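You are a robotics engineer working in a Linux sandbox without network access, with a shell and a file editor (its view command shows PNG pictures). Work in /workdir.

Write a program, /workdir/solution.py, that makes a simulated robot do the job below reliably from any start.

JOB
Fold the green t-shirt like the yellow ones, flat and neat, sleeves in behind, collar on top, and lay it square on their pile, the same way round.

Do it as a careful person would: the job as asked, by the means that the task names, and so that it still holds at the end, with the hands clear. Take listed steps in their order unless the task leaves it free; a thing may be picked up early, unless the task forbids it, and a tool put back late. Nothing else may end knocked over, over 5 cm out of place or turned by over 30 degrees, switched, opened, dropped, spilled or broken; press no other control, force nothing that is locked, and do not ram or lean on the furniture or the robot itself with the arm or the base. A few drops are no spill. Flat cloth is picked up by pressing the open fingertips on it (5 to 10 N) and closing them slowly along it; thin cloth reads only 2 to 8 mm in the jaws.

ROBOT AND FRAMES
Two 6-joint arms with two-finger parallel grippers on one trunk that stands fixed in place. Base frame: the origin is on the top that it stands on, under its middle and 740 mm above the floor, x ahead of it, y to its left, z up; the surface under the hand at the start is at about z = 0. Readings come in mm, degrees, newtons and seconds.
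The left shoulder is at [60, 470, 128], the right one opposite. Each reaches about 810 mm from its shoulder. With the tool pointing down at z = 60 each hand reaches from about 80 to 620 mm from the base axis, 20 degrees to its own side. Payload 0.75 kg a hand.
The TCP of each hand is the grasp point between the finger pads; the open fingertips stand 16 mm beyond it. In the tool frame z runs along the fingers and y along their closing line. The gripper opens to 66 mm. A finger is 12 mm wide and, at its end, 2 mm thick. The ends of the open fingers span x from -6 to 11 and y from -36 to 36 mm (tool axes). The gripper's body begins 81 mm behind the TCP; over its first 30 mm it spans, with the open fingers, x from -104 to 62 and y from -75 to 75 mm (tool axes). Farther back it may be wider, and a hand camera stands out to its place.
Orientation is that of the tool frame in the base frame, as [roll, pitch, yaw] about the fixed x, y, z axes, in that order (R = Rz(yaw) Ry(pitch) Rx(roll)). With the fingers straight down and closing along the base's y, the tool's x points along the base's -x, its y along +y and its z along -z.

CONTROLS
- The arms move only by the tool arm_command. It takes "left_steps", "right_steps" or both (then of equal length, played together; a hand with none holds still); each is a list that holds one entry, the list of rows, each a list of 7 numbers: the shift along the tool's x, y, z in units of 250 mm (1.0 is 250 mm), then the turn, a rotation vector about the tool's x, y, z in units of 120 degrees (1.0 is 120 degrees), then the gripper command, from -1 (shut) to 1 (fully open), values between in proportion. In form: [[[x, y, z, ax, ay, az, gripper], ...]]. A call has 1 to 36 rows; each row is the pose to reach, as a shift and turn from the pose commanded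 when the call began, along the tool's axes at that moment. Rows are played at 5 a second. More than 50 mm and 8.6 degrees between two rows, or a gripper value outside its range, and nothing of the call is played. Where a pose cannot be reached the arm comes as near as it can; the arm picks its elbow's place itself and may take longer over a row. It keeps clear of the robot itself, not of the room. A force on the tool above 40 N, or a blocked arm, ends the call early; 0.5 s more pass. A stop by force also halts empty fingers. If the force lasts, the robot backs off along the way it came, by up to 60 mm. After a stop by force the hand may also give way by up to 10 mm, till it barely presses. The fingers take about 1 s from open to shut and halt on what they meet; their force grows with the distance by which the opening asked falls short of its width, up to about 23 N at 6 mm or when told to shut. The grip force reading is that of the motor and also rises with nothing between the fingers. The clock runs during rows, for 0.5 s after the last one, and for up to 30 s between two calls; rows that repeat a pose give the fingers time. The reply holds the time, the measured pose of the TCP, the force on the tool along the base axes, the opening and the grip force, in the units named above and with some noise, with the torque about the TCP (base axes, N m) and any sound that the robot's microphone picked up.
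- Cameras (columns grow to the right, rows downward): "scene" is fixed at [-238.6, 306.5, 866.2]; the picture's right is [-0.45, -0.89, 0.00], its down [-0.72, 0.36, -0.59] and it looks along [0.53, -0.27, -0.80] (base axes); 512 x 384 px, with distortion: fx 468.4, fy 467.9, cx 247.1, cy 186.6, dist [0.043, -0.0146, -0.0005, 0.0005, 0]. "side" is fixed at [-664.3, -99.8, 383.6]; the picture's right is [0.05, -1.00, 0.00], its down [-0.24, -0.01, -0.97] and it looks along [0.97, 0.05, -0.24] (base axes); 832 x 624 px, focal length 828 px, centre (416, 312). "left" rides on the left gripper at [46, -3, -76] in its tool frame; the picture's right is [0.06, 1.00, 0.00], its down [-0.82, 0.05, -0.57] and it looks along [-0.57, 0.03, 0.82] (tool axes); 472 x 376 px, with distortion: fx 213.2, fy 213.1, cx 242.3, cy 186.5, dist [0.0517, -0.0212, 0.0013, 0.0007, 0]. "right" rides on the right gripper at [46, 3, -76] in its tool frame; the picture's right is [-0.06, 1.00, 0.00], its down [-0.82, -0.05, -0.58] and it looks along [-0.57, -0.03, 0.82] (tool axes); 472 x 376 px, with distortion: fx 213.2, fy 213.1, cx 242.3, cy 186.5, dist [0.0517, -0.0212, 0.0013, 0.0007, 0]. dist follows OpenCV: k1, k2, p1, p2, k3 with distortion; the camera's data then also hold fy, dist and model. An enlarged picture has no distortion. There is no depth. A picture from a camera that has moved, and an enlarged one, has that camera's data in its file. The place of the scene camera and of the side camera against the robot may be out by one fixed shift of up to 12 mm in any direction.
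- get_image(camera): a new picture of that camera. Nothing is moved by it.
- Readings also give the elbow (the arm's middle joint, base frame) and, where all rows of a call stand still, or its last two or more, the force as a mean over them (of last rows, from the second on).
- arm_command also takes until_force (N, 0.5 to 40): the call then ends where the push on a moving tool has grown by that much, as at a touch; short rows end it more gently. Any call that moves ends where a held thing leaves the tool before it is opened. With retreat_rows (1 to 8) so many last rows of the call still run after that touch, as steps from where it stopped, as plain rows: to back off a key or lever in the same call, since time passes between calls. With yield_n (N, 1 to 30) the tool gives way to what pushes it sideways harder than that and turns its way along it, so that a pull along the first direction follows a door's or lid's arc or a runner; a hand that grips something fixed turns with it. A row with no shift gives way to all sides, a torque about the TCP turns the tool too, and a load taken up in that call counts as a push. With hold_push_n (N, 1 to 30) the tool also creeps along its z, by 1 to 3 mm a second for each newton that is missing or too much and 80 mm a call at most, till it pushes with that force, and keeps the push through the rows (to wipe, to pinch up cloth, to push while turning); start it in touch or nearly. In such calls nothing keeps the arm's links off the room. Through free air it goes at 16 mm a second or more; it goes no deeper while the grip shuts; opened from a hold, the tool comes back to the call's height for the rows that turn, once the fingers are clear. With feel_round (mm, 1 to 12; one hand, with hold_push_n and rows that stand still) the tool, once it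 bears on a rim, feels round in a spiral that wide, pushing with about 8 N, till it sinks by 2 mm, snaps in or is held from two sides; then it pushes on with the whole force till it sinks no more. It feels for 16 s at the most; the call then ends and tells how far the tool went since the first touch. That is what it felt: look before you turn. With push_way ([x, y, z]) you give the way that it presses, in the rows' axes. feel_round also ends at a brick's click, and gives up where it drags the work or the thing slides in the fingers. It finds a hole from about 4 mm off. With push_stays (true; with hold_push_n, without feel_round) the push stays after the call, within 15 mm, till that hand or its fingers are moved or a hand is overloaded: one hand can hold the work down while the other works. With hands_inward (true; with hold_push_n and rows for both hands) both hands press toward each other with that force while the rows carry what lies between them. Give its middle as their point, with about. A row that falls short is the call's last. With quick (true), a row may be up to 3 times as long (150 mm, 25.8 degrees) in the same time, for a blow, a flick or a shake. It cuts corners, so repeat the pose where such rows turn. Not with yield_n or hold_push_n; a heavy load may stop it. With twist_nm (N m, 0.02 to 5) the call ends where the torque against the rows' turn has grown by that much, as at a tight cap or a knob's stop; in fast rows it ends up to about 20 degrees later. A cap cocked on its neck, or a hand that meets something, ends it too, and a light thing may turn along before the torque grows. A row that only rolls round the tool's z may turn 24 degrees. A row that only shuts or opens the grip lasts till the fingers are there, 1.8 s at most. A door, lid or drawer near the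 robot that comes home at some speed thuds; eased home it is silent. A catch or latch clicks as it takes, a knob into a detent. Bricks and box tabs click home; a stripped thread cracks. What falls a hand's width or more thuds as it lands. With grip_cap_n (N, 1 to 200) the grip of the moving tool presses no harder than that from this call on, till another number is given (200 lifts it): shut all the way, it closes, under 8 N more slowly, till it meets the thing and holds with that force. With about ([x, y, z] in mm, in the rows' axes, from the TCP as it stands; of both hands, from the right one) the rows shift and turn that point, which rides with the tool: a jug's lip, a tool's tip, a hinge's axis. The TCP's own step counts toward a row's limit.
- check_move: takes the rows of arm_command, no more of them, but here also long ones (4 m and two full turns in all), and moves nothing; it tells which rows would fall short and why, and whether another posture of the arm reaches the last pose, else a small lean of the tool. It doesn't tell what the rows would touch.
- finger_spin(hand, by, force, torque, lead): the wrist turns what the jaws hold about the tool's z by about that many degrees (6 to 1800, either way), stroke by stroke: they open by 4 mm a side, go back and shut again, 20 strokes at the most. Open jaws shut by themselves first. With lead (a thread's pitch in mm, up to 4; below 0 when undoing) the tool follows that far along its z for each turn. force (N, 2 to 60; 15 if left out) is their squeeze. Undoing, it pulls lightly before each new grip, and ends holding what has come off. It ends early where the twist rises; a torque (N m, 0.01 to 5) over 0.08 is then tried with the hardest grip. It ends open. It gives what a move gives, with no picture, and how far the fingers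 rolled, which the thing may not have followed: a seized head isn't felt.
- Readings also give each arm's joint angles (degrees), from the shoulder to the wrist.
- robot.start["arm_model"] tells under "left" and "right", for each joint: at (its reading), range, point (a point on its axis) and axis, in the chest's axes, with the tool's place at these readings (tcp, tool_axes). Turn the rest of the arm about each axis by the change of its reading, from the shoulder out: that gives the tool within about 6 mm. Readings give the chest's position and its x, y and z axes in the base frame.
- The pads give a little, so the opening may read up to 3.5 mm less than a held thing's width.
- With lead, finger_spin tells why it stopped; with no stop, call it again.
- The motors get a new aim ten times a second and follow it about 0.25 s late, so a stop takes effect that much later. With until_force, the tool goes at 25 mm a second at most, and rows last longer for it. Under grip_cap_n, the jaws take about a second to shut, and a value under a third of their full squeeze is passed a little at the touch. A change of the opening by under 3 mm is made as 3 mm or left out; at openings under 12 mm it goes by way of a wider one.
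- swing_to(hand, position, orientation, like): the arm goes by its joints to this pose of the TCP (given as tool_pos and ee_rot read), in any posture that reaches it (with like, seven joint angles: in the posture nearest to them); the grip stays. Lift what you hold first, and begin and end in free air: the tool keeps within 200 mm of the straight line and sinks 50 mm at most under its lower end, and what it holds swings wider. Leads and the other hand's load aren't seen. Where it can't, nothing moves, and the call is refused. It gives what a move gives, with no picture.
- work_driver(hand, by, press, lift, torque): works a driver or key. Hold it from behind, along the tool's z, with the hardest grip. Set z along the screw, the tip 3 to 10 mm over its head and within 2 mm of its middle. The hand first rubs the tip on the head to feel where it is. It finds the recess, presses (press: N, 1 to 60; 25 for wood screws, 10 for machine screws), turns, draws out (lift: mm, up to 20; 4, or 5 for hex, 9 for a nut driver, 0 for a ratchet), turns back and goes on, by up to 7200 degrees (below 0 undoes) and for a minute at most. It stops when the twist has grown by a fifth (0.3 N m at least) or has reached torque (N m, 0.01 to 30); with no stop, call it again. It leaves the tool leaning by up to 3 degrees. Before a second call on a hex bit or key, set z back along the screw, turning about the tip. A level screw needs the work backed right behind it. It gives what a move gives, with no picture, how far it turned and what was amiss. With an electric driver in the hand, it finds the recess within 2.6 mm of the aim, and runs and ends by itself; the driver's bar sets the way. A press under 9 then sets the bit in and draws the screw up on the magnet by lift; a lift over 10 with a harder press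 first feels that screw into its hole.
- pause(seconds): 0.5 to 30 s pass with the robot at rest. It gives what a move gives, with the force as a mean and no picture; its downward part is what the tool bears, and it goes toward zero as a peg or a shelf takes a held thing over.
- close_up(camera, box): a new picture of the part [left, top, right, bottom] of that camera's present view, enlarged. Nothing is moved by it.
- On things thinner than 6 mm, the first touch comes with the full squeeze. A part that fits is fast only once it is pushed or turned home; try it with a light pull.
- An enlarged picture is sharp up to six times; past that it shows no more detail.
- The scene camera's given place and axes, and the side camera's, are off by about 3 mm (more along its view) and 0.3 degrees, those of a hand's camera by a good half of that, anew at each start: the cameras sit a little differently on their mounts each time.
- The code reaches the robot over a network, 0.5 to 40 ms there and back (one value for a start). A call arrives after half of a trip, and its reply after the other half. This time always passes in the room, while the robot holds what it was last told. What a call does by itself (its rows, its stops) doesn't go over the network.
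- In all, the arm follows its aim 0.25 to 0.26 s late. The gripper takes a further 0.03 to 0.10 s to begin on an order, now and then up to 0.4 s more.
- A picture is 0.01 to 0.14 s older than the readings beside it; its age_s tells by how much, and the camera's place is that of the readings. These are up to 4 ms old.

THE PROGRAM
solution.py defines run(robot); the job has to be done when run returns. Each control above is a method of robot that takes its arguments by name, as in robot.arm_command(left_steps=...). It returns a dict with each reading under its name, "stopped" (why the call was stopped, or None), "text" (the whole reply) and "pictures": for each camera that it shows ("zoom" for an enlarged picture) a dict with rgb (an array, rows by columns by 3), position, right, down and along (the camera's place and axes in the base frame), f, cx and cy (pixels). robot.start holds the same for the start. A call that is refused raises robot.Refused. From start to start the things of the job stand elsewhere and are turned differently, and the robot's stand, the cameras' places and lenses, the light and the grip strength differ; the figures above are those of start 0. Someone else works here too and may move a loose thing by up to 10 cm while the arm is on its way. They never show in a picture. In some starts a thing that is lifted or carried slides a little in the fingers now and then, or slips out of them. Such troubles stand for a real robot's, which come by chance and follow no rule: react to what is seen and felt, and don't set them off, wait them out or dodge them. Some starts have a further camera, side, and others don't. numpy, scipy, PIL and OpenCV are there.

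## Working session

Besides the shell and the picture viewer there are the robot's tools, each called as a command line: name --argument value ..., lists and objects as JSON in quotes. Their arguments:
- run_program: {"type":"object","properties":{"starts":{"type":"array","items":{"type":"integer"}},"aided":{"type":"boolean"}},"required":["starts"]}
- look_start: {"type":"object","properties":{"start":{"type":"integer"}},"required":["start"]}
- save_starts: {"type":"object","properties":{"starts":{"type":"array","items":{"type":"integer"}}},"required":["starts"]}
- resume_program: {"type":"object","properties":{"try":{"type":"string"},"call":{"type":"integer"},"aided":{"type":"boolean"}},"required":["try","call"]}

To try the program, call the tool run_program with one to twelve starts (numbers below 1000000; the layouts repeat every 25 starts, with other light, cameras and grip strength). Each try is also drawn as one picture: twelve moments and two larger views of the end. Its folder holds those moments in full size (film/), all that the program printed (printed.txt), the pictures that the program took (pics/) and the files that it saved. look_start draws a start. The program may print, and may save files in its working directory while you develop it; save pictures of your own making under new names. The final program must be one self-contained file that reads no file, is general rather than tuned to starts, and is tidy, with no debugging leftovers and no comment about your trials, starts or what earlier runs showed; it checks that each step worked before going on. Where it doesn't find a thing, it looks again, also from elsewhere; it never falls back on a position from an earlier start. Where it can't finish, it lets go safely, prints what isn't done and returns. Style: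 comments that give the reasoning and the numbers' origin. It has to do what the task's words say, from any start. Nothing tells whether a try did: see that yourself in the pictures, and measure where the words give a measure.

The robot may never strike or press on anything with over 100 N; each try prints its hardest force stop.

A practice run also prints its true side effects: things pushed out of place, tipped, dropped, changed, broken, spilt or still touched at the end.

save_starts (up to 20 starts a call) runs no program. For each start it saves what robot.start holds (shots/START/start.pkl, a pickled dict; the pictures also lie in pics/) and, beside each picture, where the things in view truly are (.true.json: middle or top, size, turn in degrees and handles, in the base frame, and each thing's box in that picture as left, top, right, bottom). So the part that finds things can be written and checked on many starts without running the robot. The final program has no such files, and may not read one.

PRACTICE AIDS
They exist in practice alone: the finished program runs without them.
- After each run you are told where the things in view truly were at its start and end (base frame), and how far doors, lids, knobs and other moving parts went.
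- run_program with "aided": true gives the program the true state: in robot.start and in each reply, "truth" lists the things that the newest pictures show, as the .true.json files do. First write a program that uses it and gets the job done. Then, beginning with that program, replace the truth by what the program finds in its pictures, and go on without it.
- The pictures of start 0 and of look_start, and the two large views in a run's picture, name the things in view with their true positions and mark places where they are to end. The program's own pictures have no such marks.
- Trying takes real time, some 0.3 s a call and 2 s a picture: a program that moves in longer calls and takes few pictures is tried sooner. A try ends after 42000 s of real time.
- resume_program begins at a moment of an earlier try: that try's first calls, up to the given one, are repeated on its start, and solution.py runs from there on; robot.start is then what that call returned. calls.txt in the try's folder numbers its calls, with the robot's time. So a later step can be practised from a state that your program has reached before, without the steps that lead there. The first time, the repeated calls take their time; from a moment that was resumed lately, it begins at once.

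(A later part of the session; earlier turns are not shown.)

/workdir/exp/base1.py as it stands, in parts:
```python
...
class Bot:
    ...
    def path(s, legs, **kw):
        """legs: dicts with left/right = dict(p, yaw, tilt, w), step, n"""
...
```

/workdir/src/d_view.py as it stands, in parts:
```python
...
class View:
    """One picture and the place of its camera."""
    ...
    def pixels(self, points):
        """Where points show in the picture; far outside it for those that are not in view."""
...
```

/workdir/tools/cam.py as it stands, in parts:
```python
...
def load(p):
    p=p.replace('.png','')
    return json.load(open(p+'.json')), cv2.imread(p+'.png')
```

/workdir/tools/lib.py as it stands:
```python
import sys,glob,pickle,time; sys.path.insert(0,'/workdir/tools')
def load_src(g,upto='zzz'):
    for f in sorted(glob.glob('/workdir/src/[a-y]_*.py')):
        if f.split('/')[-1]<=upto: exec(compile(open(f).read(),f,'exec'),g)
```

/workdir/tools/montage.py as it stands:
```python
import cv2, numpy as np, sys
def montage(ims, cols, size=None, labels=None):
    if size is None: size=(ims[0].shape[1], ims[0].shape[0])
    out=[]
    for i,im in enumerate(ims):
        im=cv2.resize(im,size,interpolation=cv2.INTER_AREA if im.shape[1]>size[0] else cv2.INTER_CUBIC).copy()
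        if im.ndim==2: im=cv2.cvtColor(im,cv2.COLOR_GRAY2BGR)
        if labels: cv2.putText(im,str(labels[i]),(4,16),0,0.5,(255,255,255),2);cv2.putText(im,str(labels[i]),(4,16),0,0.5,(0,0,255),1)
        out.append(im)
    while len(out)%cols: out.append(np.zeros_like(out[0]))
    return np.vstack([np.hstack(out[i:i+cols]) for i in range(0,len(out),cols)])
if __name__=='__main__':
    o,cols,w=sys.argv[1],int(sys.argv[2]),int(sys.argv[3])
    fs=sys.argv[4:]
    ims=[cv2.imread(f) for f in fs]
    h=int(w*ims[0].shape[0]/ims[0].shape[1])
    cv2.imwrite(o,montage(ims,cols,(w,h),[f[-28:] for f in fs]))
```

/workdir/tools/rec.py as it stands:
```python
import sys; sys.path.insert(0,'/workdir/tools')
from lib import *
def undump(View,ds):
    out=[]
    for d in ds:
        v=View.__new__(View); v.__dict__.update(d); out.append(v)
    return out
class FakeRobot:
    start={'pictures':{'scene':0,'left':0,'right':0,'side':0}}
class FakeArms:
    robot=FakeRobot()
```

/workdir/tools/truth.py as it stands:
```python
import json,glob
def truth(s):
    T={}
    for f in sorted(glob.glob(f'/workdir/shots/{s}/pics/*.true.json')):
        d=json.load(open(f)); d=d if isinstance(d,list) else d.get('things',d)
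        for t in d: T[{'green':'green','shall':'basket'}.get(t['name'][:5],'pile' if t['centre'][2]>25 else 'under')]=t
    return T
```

View /workdir/view/a.jpg

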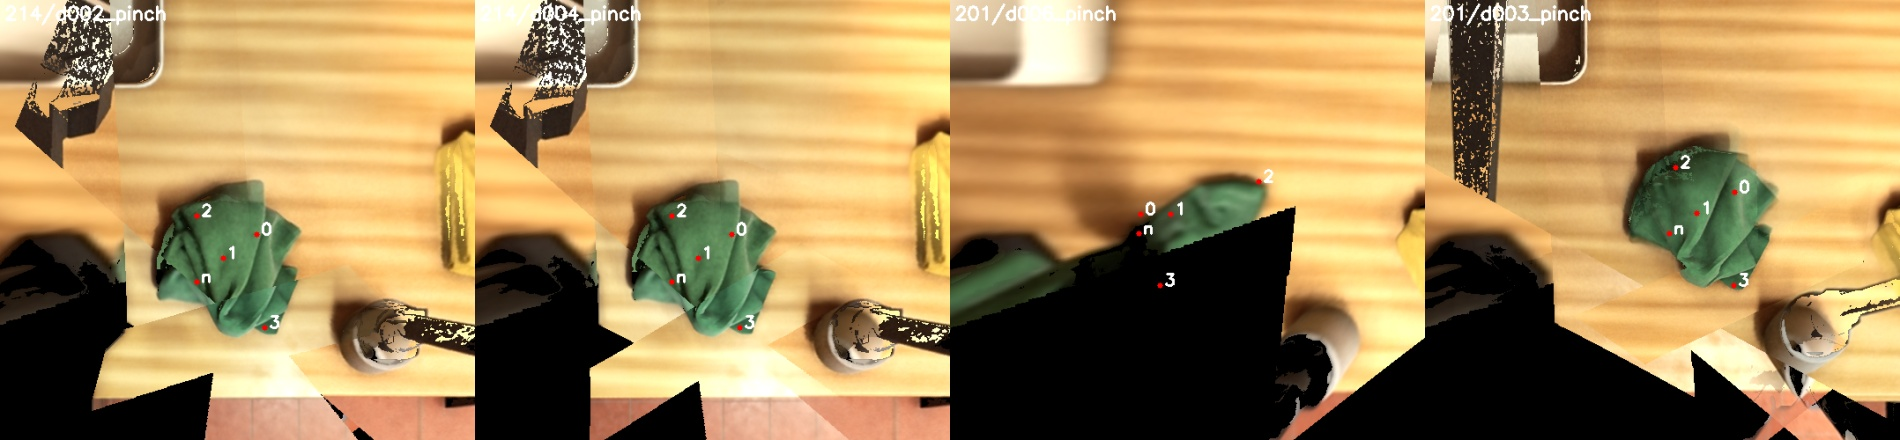

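View /workdir/view/sheet.jpg

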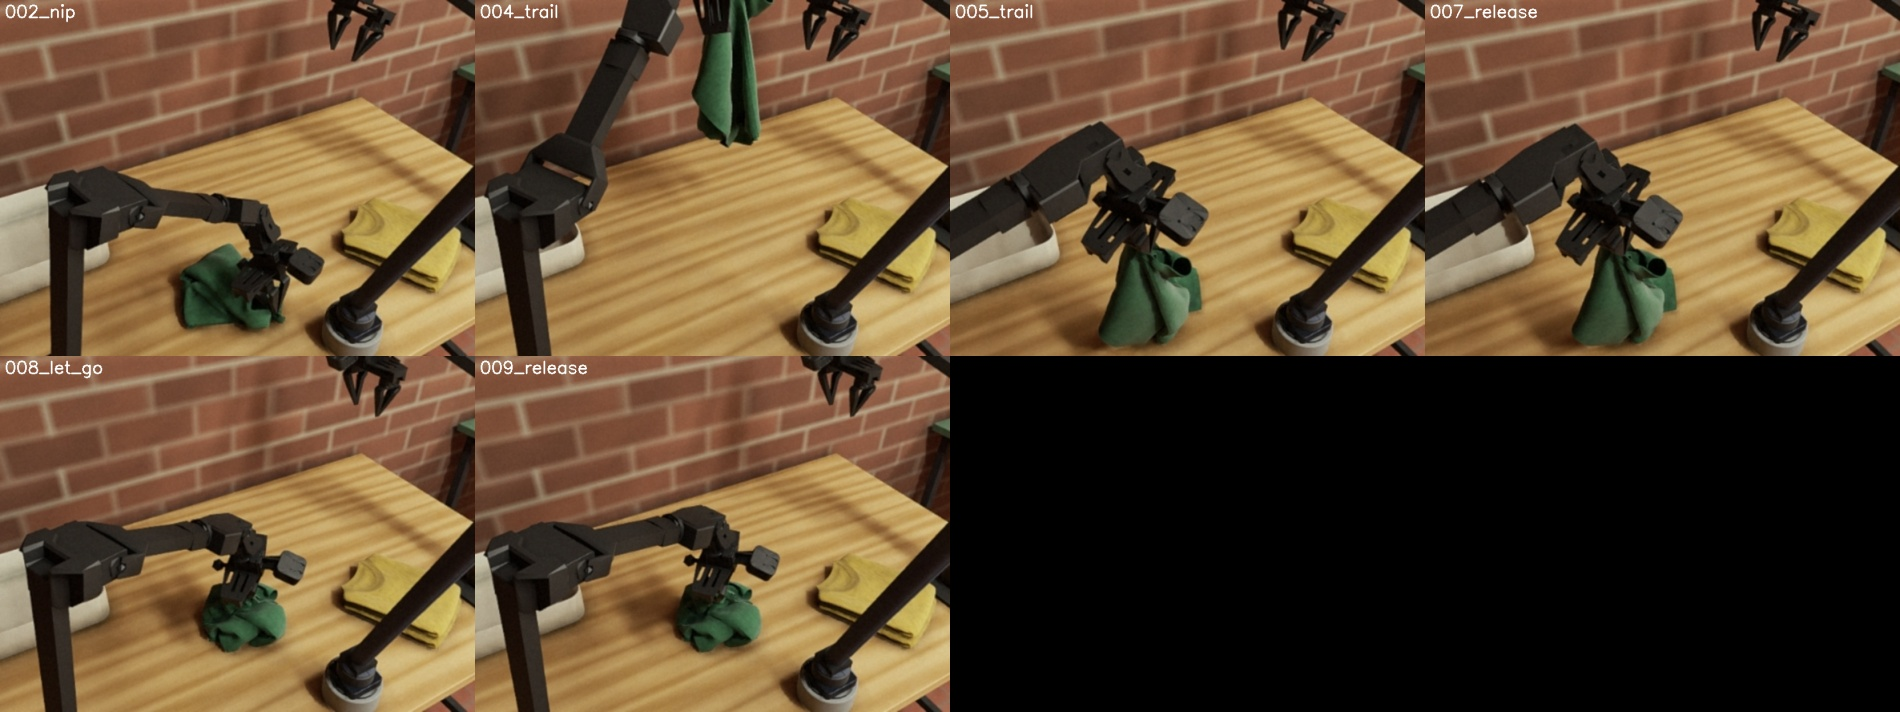

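```bash
cd /workdir; cat > /tmp/chk.py <<'EOF'
import sys,glob,pickle,re; sys.path.insert(0,'/workdir/tools')
import numpy as np
from truth import truth
for d in sorted(glob.glob('/workdir/runs/009*')+glob.glob('/workdir/runs/012*')):
    s=int(d.split('start')[1]); T=truth(s%25); fs=sorted(glob.glob(d+'/d0*.pkl'))
    if not fs: continue
    a=pickle.load(open(fs[0],'rb')); b=pickle.load(open(fs[-1],'rb'))
    g=lambda x,k:(x.get(k) or {}).get('centre')
    print(s,'green',T['green']['centre'][:2],(g(a,'truth') or [])[:2],'pile',(T.get('pile') or {}).get('centre'),g(a,'pile'),g(b,'pile'))
EOF
python3 /tmp/chk.py; cat runs/012_start206/printed.txt | head; tail -5 runs/012_start206/calls.txt | cut -c1-300; grep -h "held thing" runs/012*/log.txt | cut -c1-500; grep -h -A3 "> nip" runs/012_start212/log.txt | cut -c1-200 | head -60
```

```text
100 green [41.0, 243.0] [41.0, 243.0] pile [108.0, -197.0, 31.0] [108.0, -197.0, 31.0] [108.0, -197.0, 31.0]
101 green [191.0, 145.0] [191.0, 145.0] pile [128.0, -239.0, 31.0] [128.0, -239.0, 31.0] [128.0, -239.0, 31.0]
102 green [202.0, 30.0] [202.0, 30.0] pile [184.0, -238.0, 31.0] [184.0, -238.0, 31.0] [184.0, -238.0, 31.0]
103 green [2.0, 219.0] [2.0, 219.0] pile [60.0, -239.0, 31.0] [60.0, -239.0, 31.0] [60.0, -239.0, 31.0]
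104 green [171.0, 125.0] [171.0, 125.0] pile None [58.0, -198.0, 31.0] [58.0, -198.0, 31.0]
105 green [165.0, 165.0] [165.0, 165.0] pile [78.0, -233.0, 31.0] [78.0, -233.0, 31.0] [78.0, -233.0, 31.0]
106 green [141.0, 182.0] [141.0, 182.0] pile [111.0, -215.0, 31.0] [111.0, -215.0, 31.0] [111.0, -215.0, 31.0]
107 green [94.0, 193.0] [94.0, 193.0] pile [105.0, -251.0, 31.0] [105.0, -251.0, 31.0] [105.0, -251.0, 31.0]
109 green [164.0, 206.0] [164.0, 206.0] pile [166.0, -239.0, 31.0] [166.0, -239.0, 31.0] [166.0, -239.0, 31.0]
115 green [143.0, 202.0] [143.0, 202.0] pile [101.0, -222.0, 31.0] [101.0, -222.0, 31.0] [101.0, -222.0, 31.0]
116 green [200.0, 2.0] [200.0, 2.0] pile [134.0, -237.0, 31.0] [134.0, -237.0, 31.0] [134.0, -237.0, 31.0]
121 green [83.0, 192.0] [83.0, 192.0] pile [116.0, -195.0, 31.0] [116.0, -195.0, 31.0] [116.0, -195.0, 31.0]
200 green [41.0, 243.0] [41.0, 243.0] pile [108.0, -197.0, 31.0] [108.0, -197.0, 31.0] [108.0, -197.0, 31.0]
201 green [191.0, 145.0] [191.0, 145.0] pile [128.0, -239.0, 31.0] [128.0, -239.0, 31.0] [128.0, -239.0, 31.0]
202 green [202.0, 30.0] [202.0, 30.0] pile [184.0, -238.0, 31.0] [184.0, -238.0, 31.0] [184.0, -238.0, 31.0]
203 green [2.0, 219.0] [2.0, 219.0] pile [60.0, -239.0, 31.0] [60.0, -239.0, 31.0] [60.0, -239.0, 31.0]
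206 green [141.0, 182.0] [141.0, 182.0] pile [111.0, -215.0, 31.0] [111.0, -215.0, 31.0] [111.0, -215.0, 31.0]
207 green [94.0, 193.0] [94.0, 193.0] pile [105.0, -251.0, 31.0] [105.0, -251.0, 31.0] [105.0, -251.0, 31.0]
208 green [147.0, 140.0] [147.0, 140.0] pile [144.0, -177.0, 31.0] [144.0, -177.0, 31.0] [144.0, -177.0, 31.0]
209 green [164.0, 206.0] [164.0, 206.0] pile [166.0, -239.0, 31.0] [166.0, -239.0, 31.0] [166.0, -239.0, 31.0]
211 green [219.0, 147.0] [219.0, 147.0] pile [153.0, -191.0, 31.0] [153.0, -191.0, 31.0] [153.0, -191.0, 31.0]
212 green [195.0, 180.0] [195.0, 180.0] pile [179.0, -202.0, 31.0] [179.0, -202.0, 31.0] [179.0, -202.0, 31.0]
214 green [124.0, 218.0] [124.0, 218.0] pile [205.0, -200.0, 31.0] [205.0, -200.0, 31.0] [205.0, -200.0, 31.0]
218 green [205.0, 216.0] [205.0, 216.0] pile [206.0, -258.0, 31.0] [206.0, -258.0, 31.0] [206.0, -258.0, 31.0]
137 184.6 s get_image
138 184.7 s get_image
139 184.8 s get_image
140 184.8 s get_image
141 184.8 s get_image
      #89 t=116.1 rows 6 real 114 r [261. 118.  24.] w 17.8 g 0.1 Fz 0 stopped in row 2 (right hand): the held thing left the tool; the commanded pose is now the measured one
      SETBACK stopped in row 2 (right hand): the held thing left the tool; the commanded pose is now the measured one
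      #126 t=154.5 rows 6 real 110 l [545. 220.  16.] w 17.8 g 1.5 Fz 3 r [ 266. -110.   18.] w 17.8 g 0.3 Fz 2 stopped in row 2 (left hand): the held thing left the tool; the commanded pose is now the measured one
      SETBACK stopped in row 2 (left hand): the held thing left the tool; the commanded pose is now the measured one
    > nip ({left:P([ 94. 120.   0.],y-157,l[-0. -0.])},6.0) t=44 real=225
      #35 t=45.8 rows 4 real 54 l [ 96. 114.  33.] w 38.0 g 0.1 Fz 3 
      #36 t=47.0 rows 3 real 67 l [ 96. 114.  20.] w 38.0 g 0.1 Fz 14 
      #37 t=50.1 rows 6 real 255 l [ 94. 121.  39.] w 3.8 g 20.6 Fz -5 
--
    > nip ({right:P([255. 154.   0.],y81,l[ 3. 20.])},6.0) t=65 real=1298
      #53 t=66.7 rows 4 real 44 r [256. 154.  32.] w 38.2 g 0.1 Fz 3 
      #54 t=67.8 rows 3 real 58 r [254. 154.  16.] w 38.2 g 0.1 Fz 12 
      #55 t=71.4 rows 6 real 162 r [250. 154.  36.] w 3.5 g 20.3 Fz -2 
--
    > nip ({left:P([387.   7.   0.],y-69,l[ 0. -0.])},6.0) t=90 real=2119
      #77 t=92.1 rows 5 real 51 l [390.   6.  21.] w 38.0 g 0.1 Fz 1 
      #78 t=93.3 rows 3 real 30 l [393.   3.  18.] w 38.0 g 0.0 Fz 5 
      #79 t=96.5 rows 6 real 89 l [391.   3.  37.] w 3.8 g 20.9 Fz -2 
--
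    > nip ({left:P([330. 203.   0.],y-51,l[ 0. -0.])},6.0) t=115 real=3096
      #98 t=116.7 rows 4 real 76 l [336. 198.  37.] w 38.0 g 0.1 Fz 3 
      #99 t=117.8 rows 3 real 51 l [333. 200.  19.] w 38.0 g 0.0 Fz 4 
      #100 t=120.9 rows 6 real 172 l [328. 206.  38.] w 3.8 g 18.7 Fz -4 
--
    > nip ({left:P([612. 224.   0.],y56,l[17. 25.]),right:P([270. -62.   0.],y34,l[0. 0.])},6.0) t=148 real=4293
      #124 t=150.1 rows 5 real 27 l [610. 214.  28.] w 38.2 g 0.1 Fz 1 r [275. -56.  35.] w 38.0 g 0.0 Fz 3 
      #125 t=151.2 rows 3 real 42 l [612. 215.  18.] w 38.8 g 1.8 Fz 14 r [274. -56.  17.] w 38.0 g 0.1 Fz 3 
      #126 t=154.4 rows 6 real 170 l [609. 219.  28.] w 3.5 g 21.0 Fz -1 r [268. -62.  30.] w 2.8 g 20.5 Fz -5 
--
    > nip ({left:P([432. 139.   0.],y-74,l[ 0. -0.])},6.0) t=177 real=5290
      #145 t=178.4 rows 4 real 46 l [438. 137.  36.] w 38.0 g 0.1 Fz 3 
      #146 t=179.5 rows 3 real 36 l [438. 136.  19.] w 38.0 g 0.1 Fz 5 
      #147 t=182.6 rows 6 real 206 l [431. 139.  31.] w 3.8 g 20.6 Fz -4 
```

```bash
cd /workdir; cat > /tmp/mast.py <<'EOF'
import sys; sys.path.insert(0,'/workdir/tools')
from rec import *
load_src(globals())
from montage import montage
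ims=[]
for s in (0,4,5,10,17,23):
    st=pickle.load(open(f'/workdir/shots/{s}/start.pkl','rb'))
    for c in ('scene','side'):
        if c not in st['pictures']: continue
        v=View(c,st['pictures'][c],st); im=v.rgb[...,::-1].copy(); k=2 if c=='scene' else 1; im=cv2.resize(im,None,fx=k,fy=k)
        for lean,col in((0,(0,0,255)),(.18,(0,255,0)),(.36,(255,0,0))):
            for z in range(0,800,50):
                u=v.pixels(np.array([[-lean*max(z-80,0),0,z]],float))[0]*k
                if u[0]>-900: cv2.circle(im,tuple(np.int32(u).tolist()),4,col,-1)
        cv2.putText(im,str(s),(10,40),0,1.3,(255,255,255),2); ims.append(im)
cv2.imwrite('/workdir/view/a.jpg',montage(ims[:9],3,(630,472)))
EOF
python3 /tmp/mast.py
```

```text
(no output)
```

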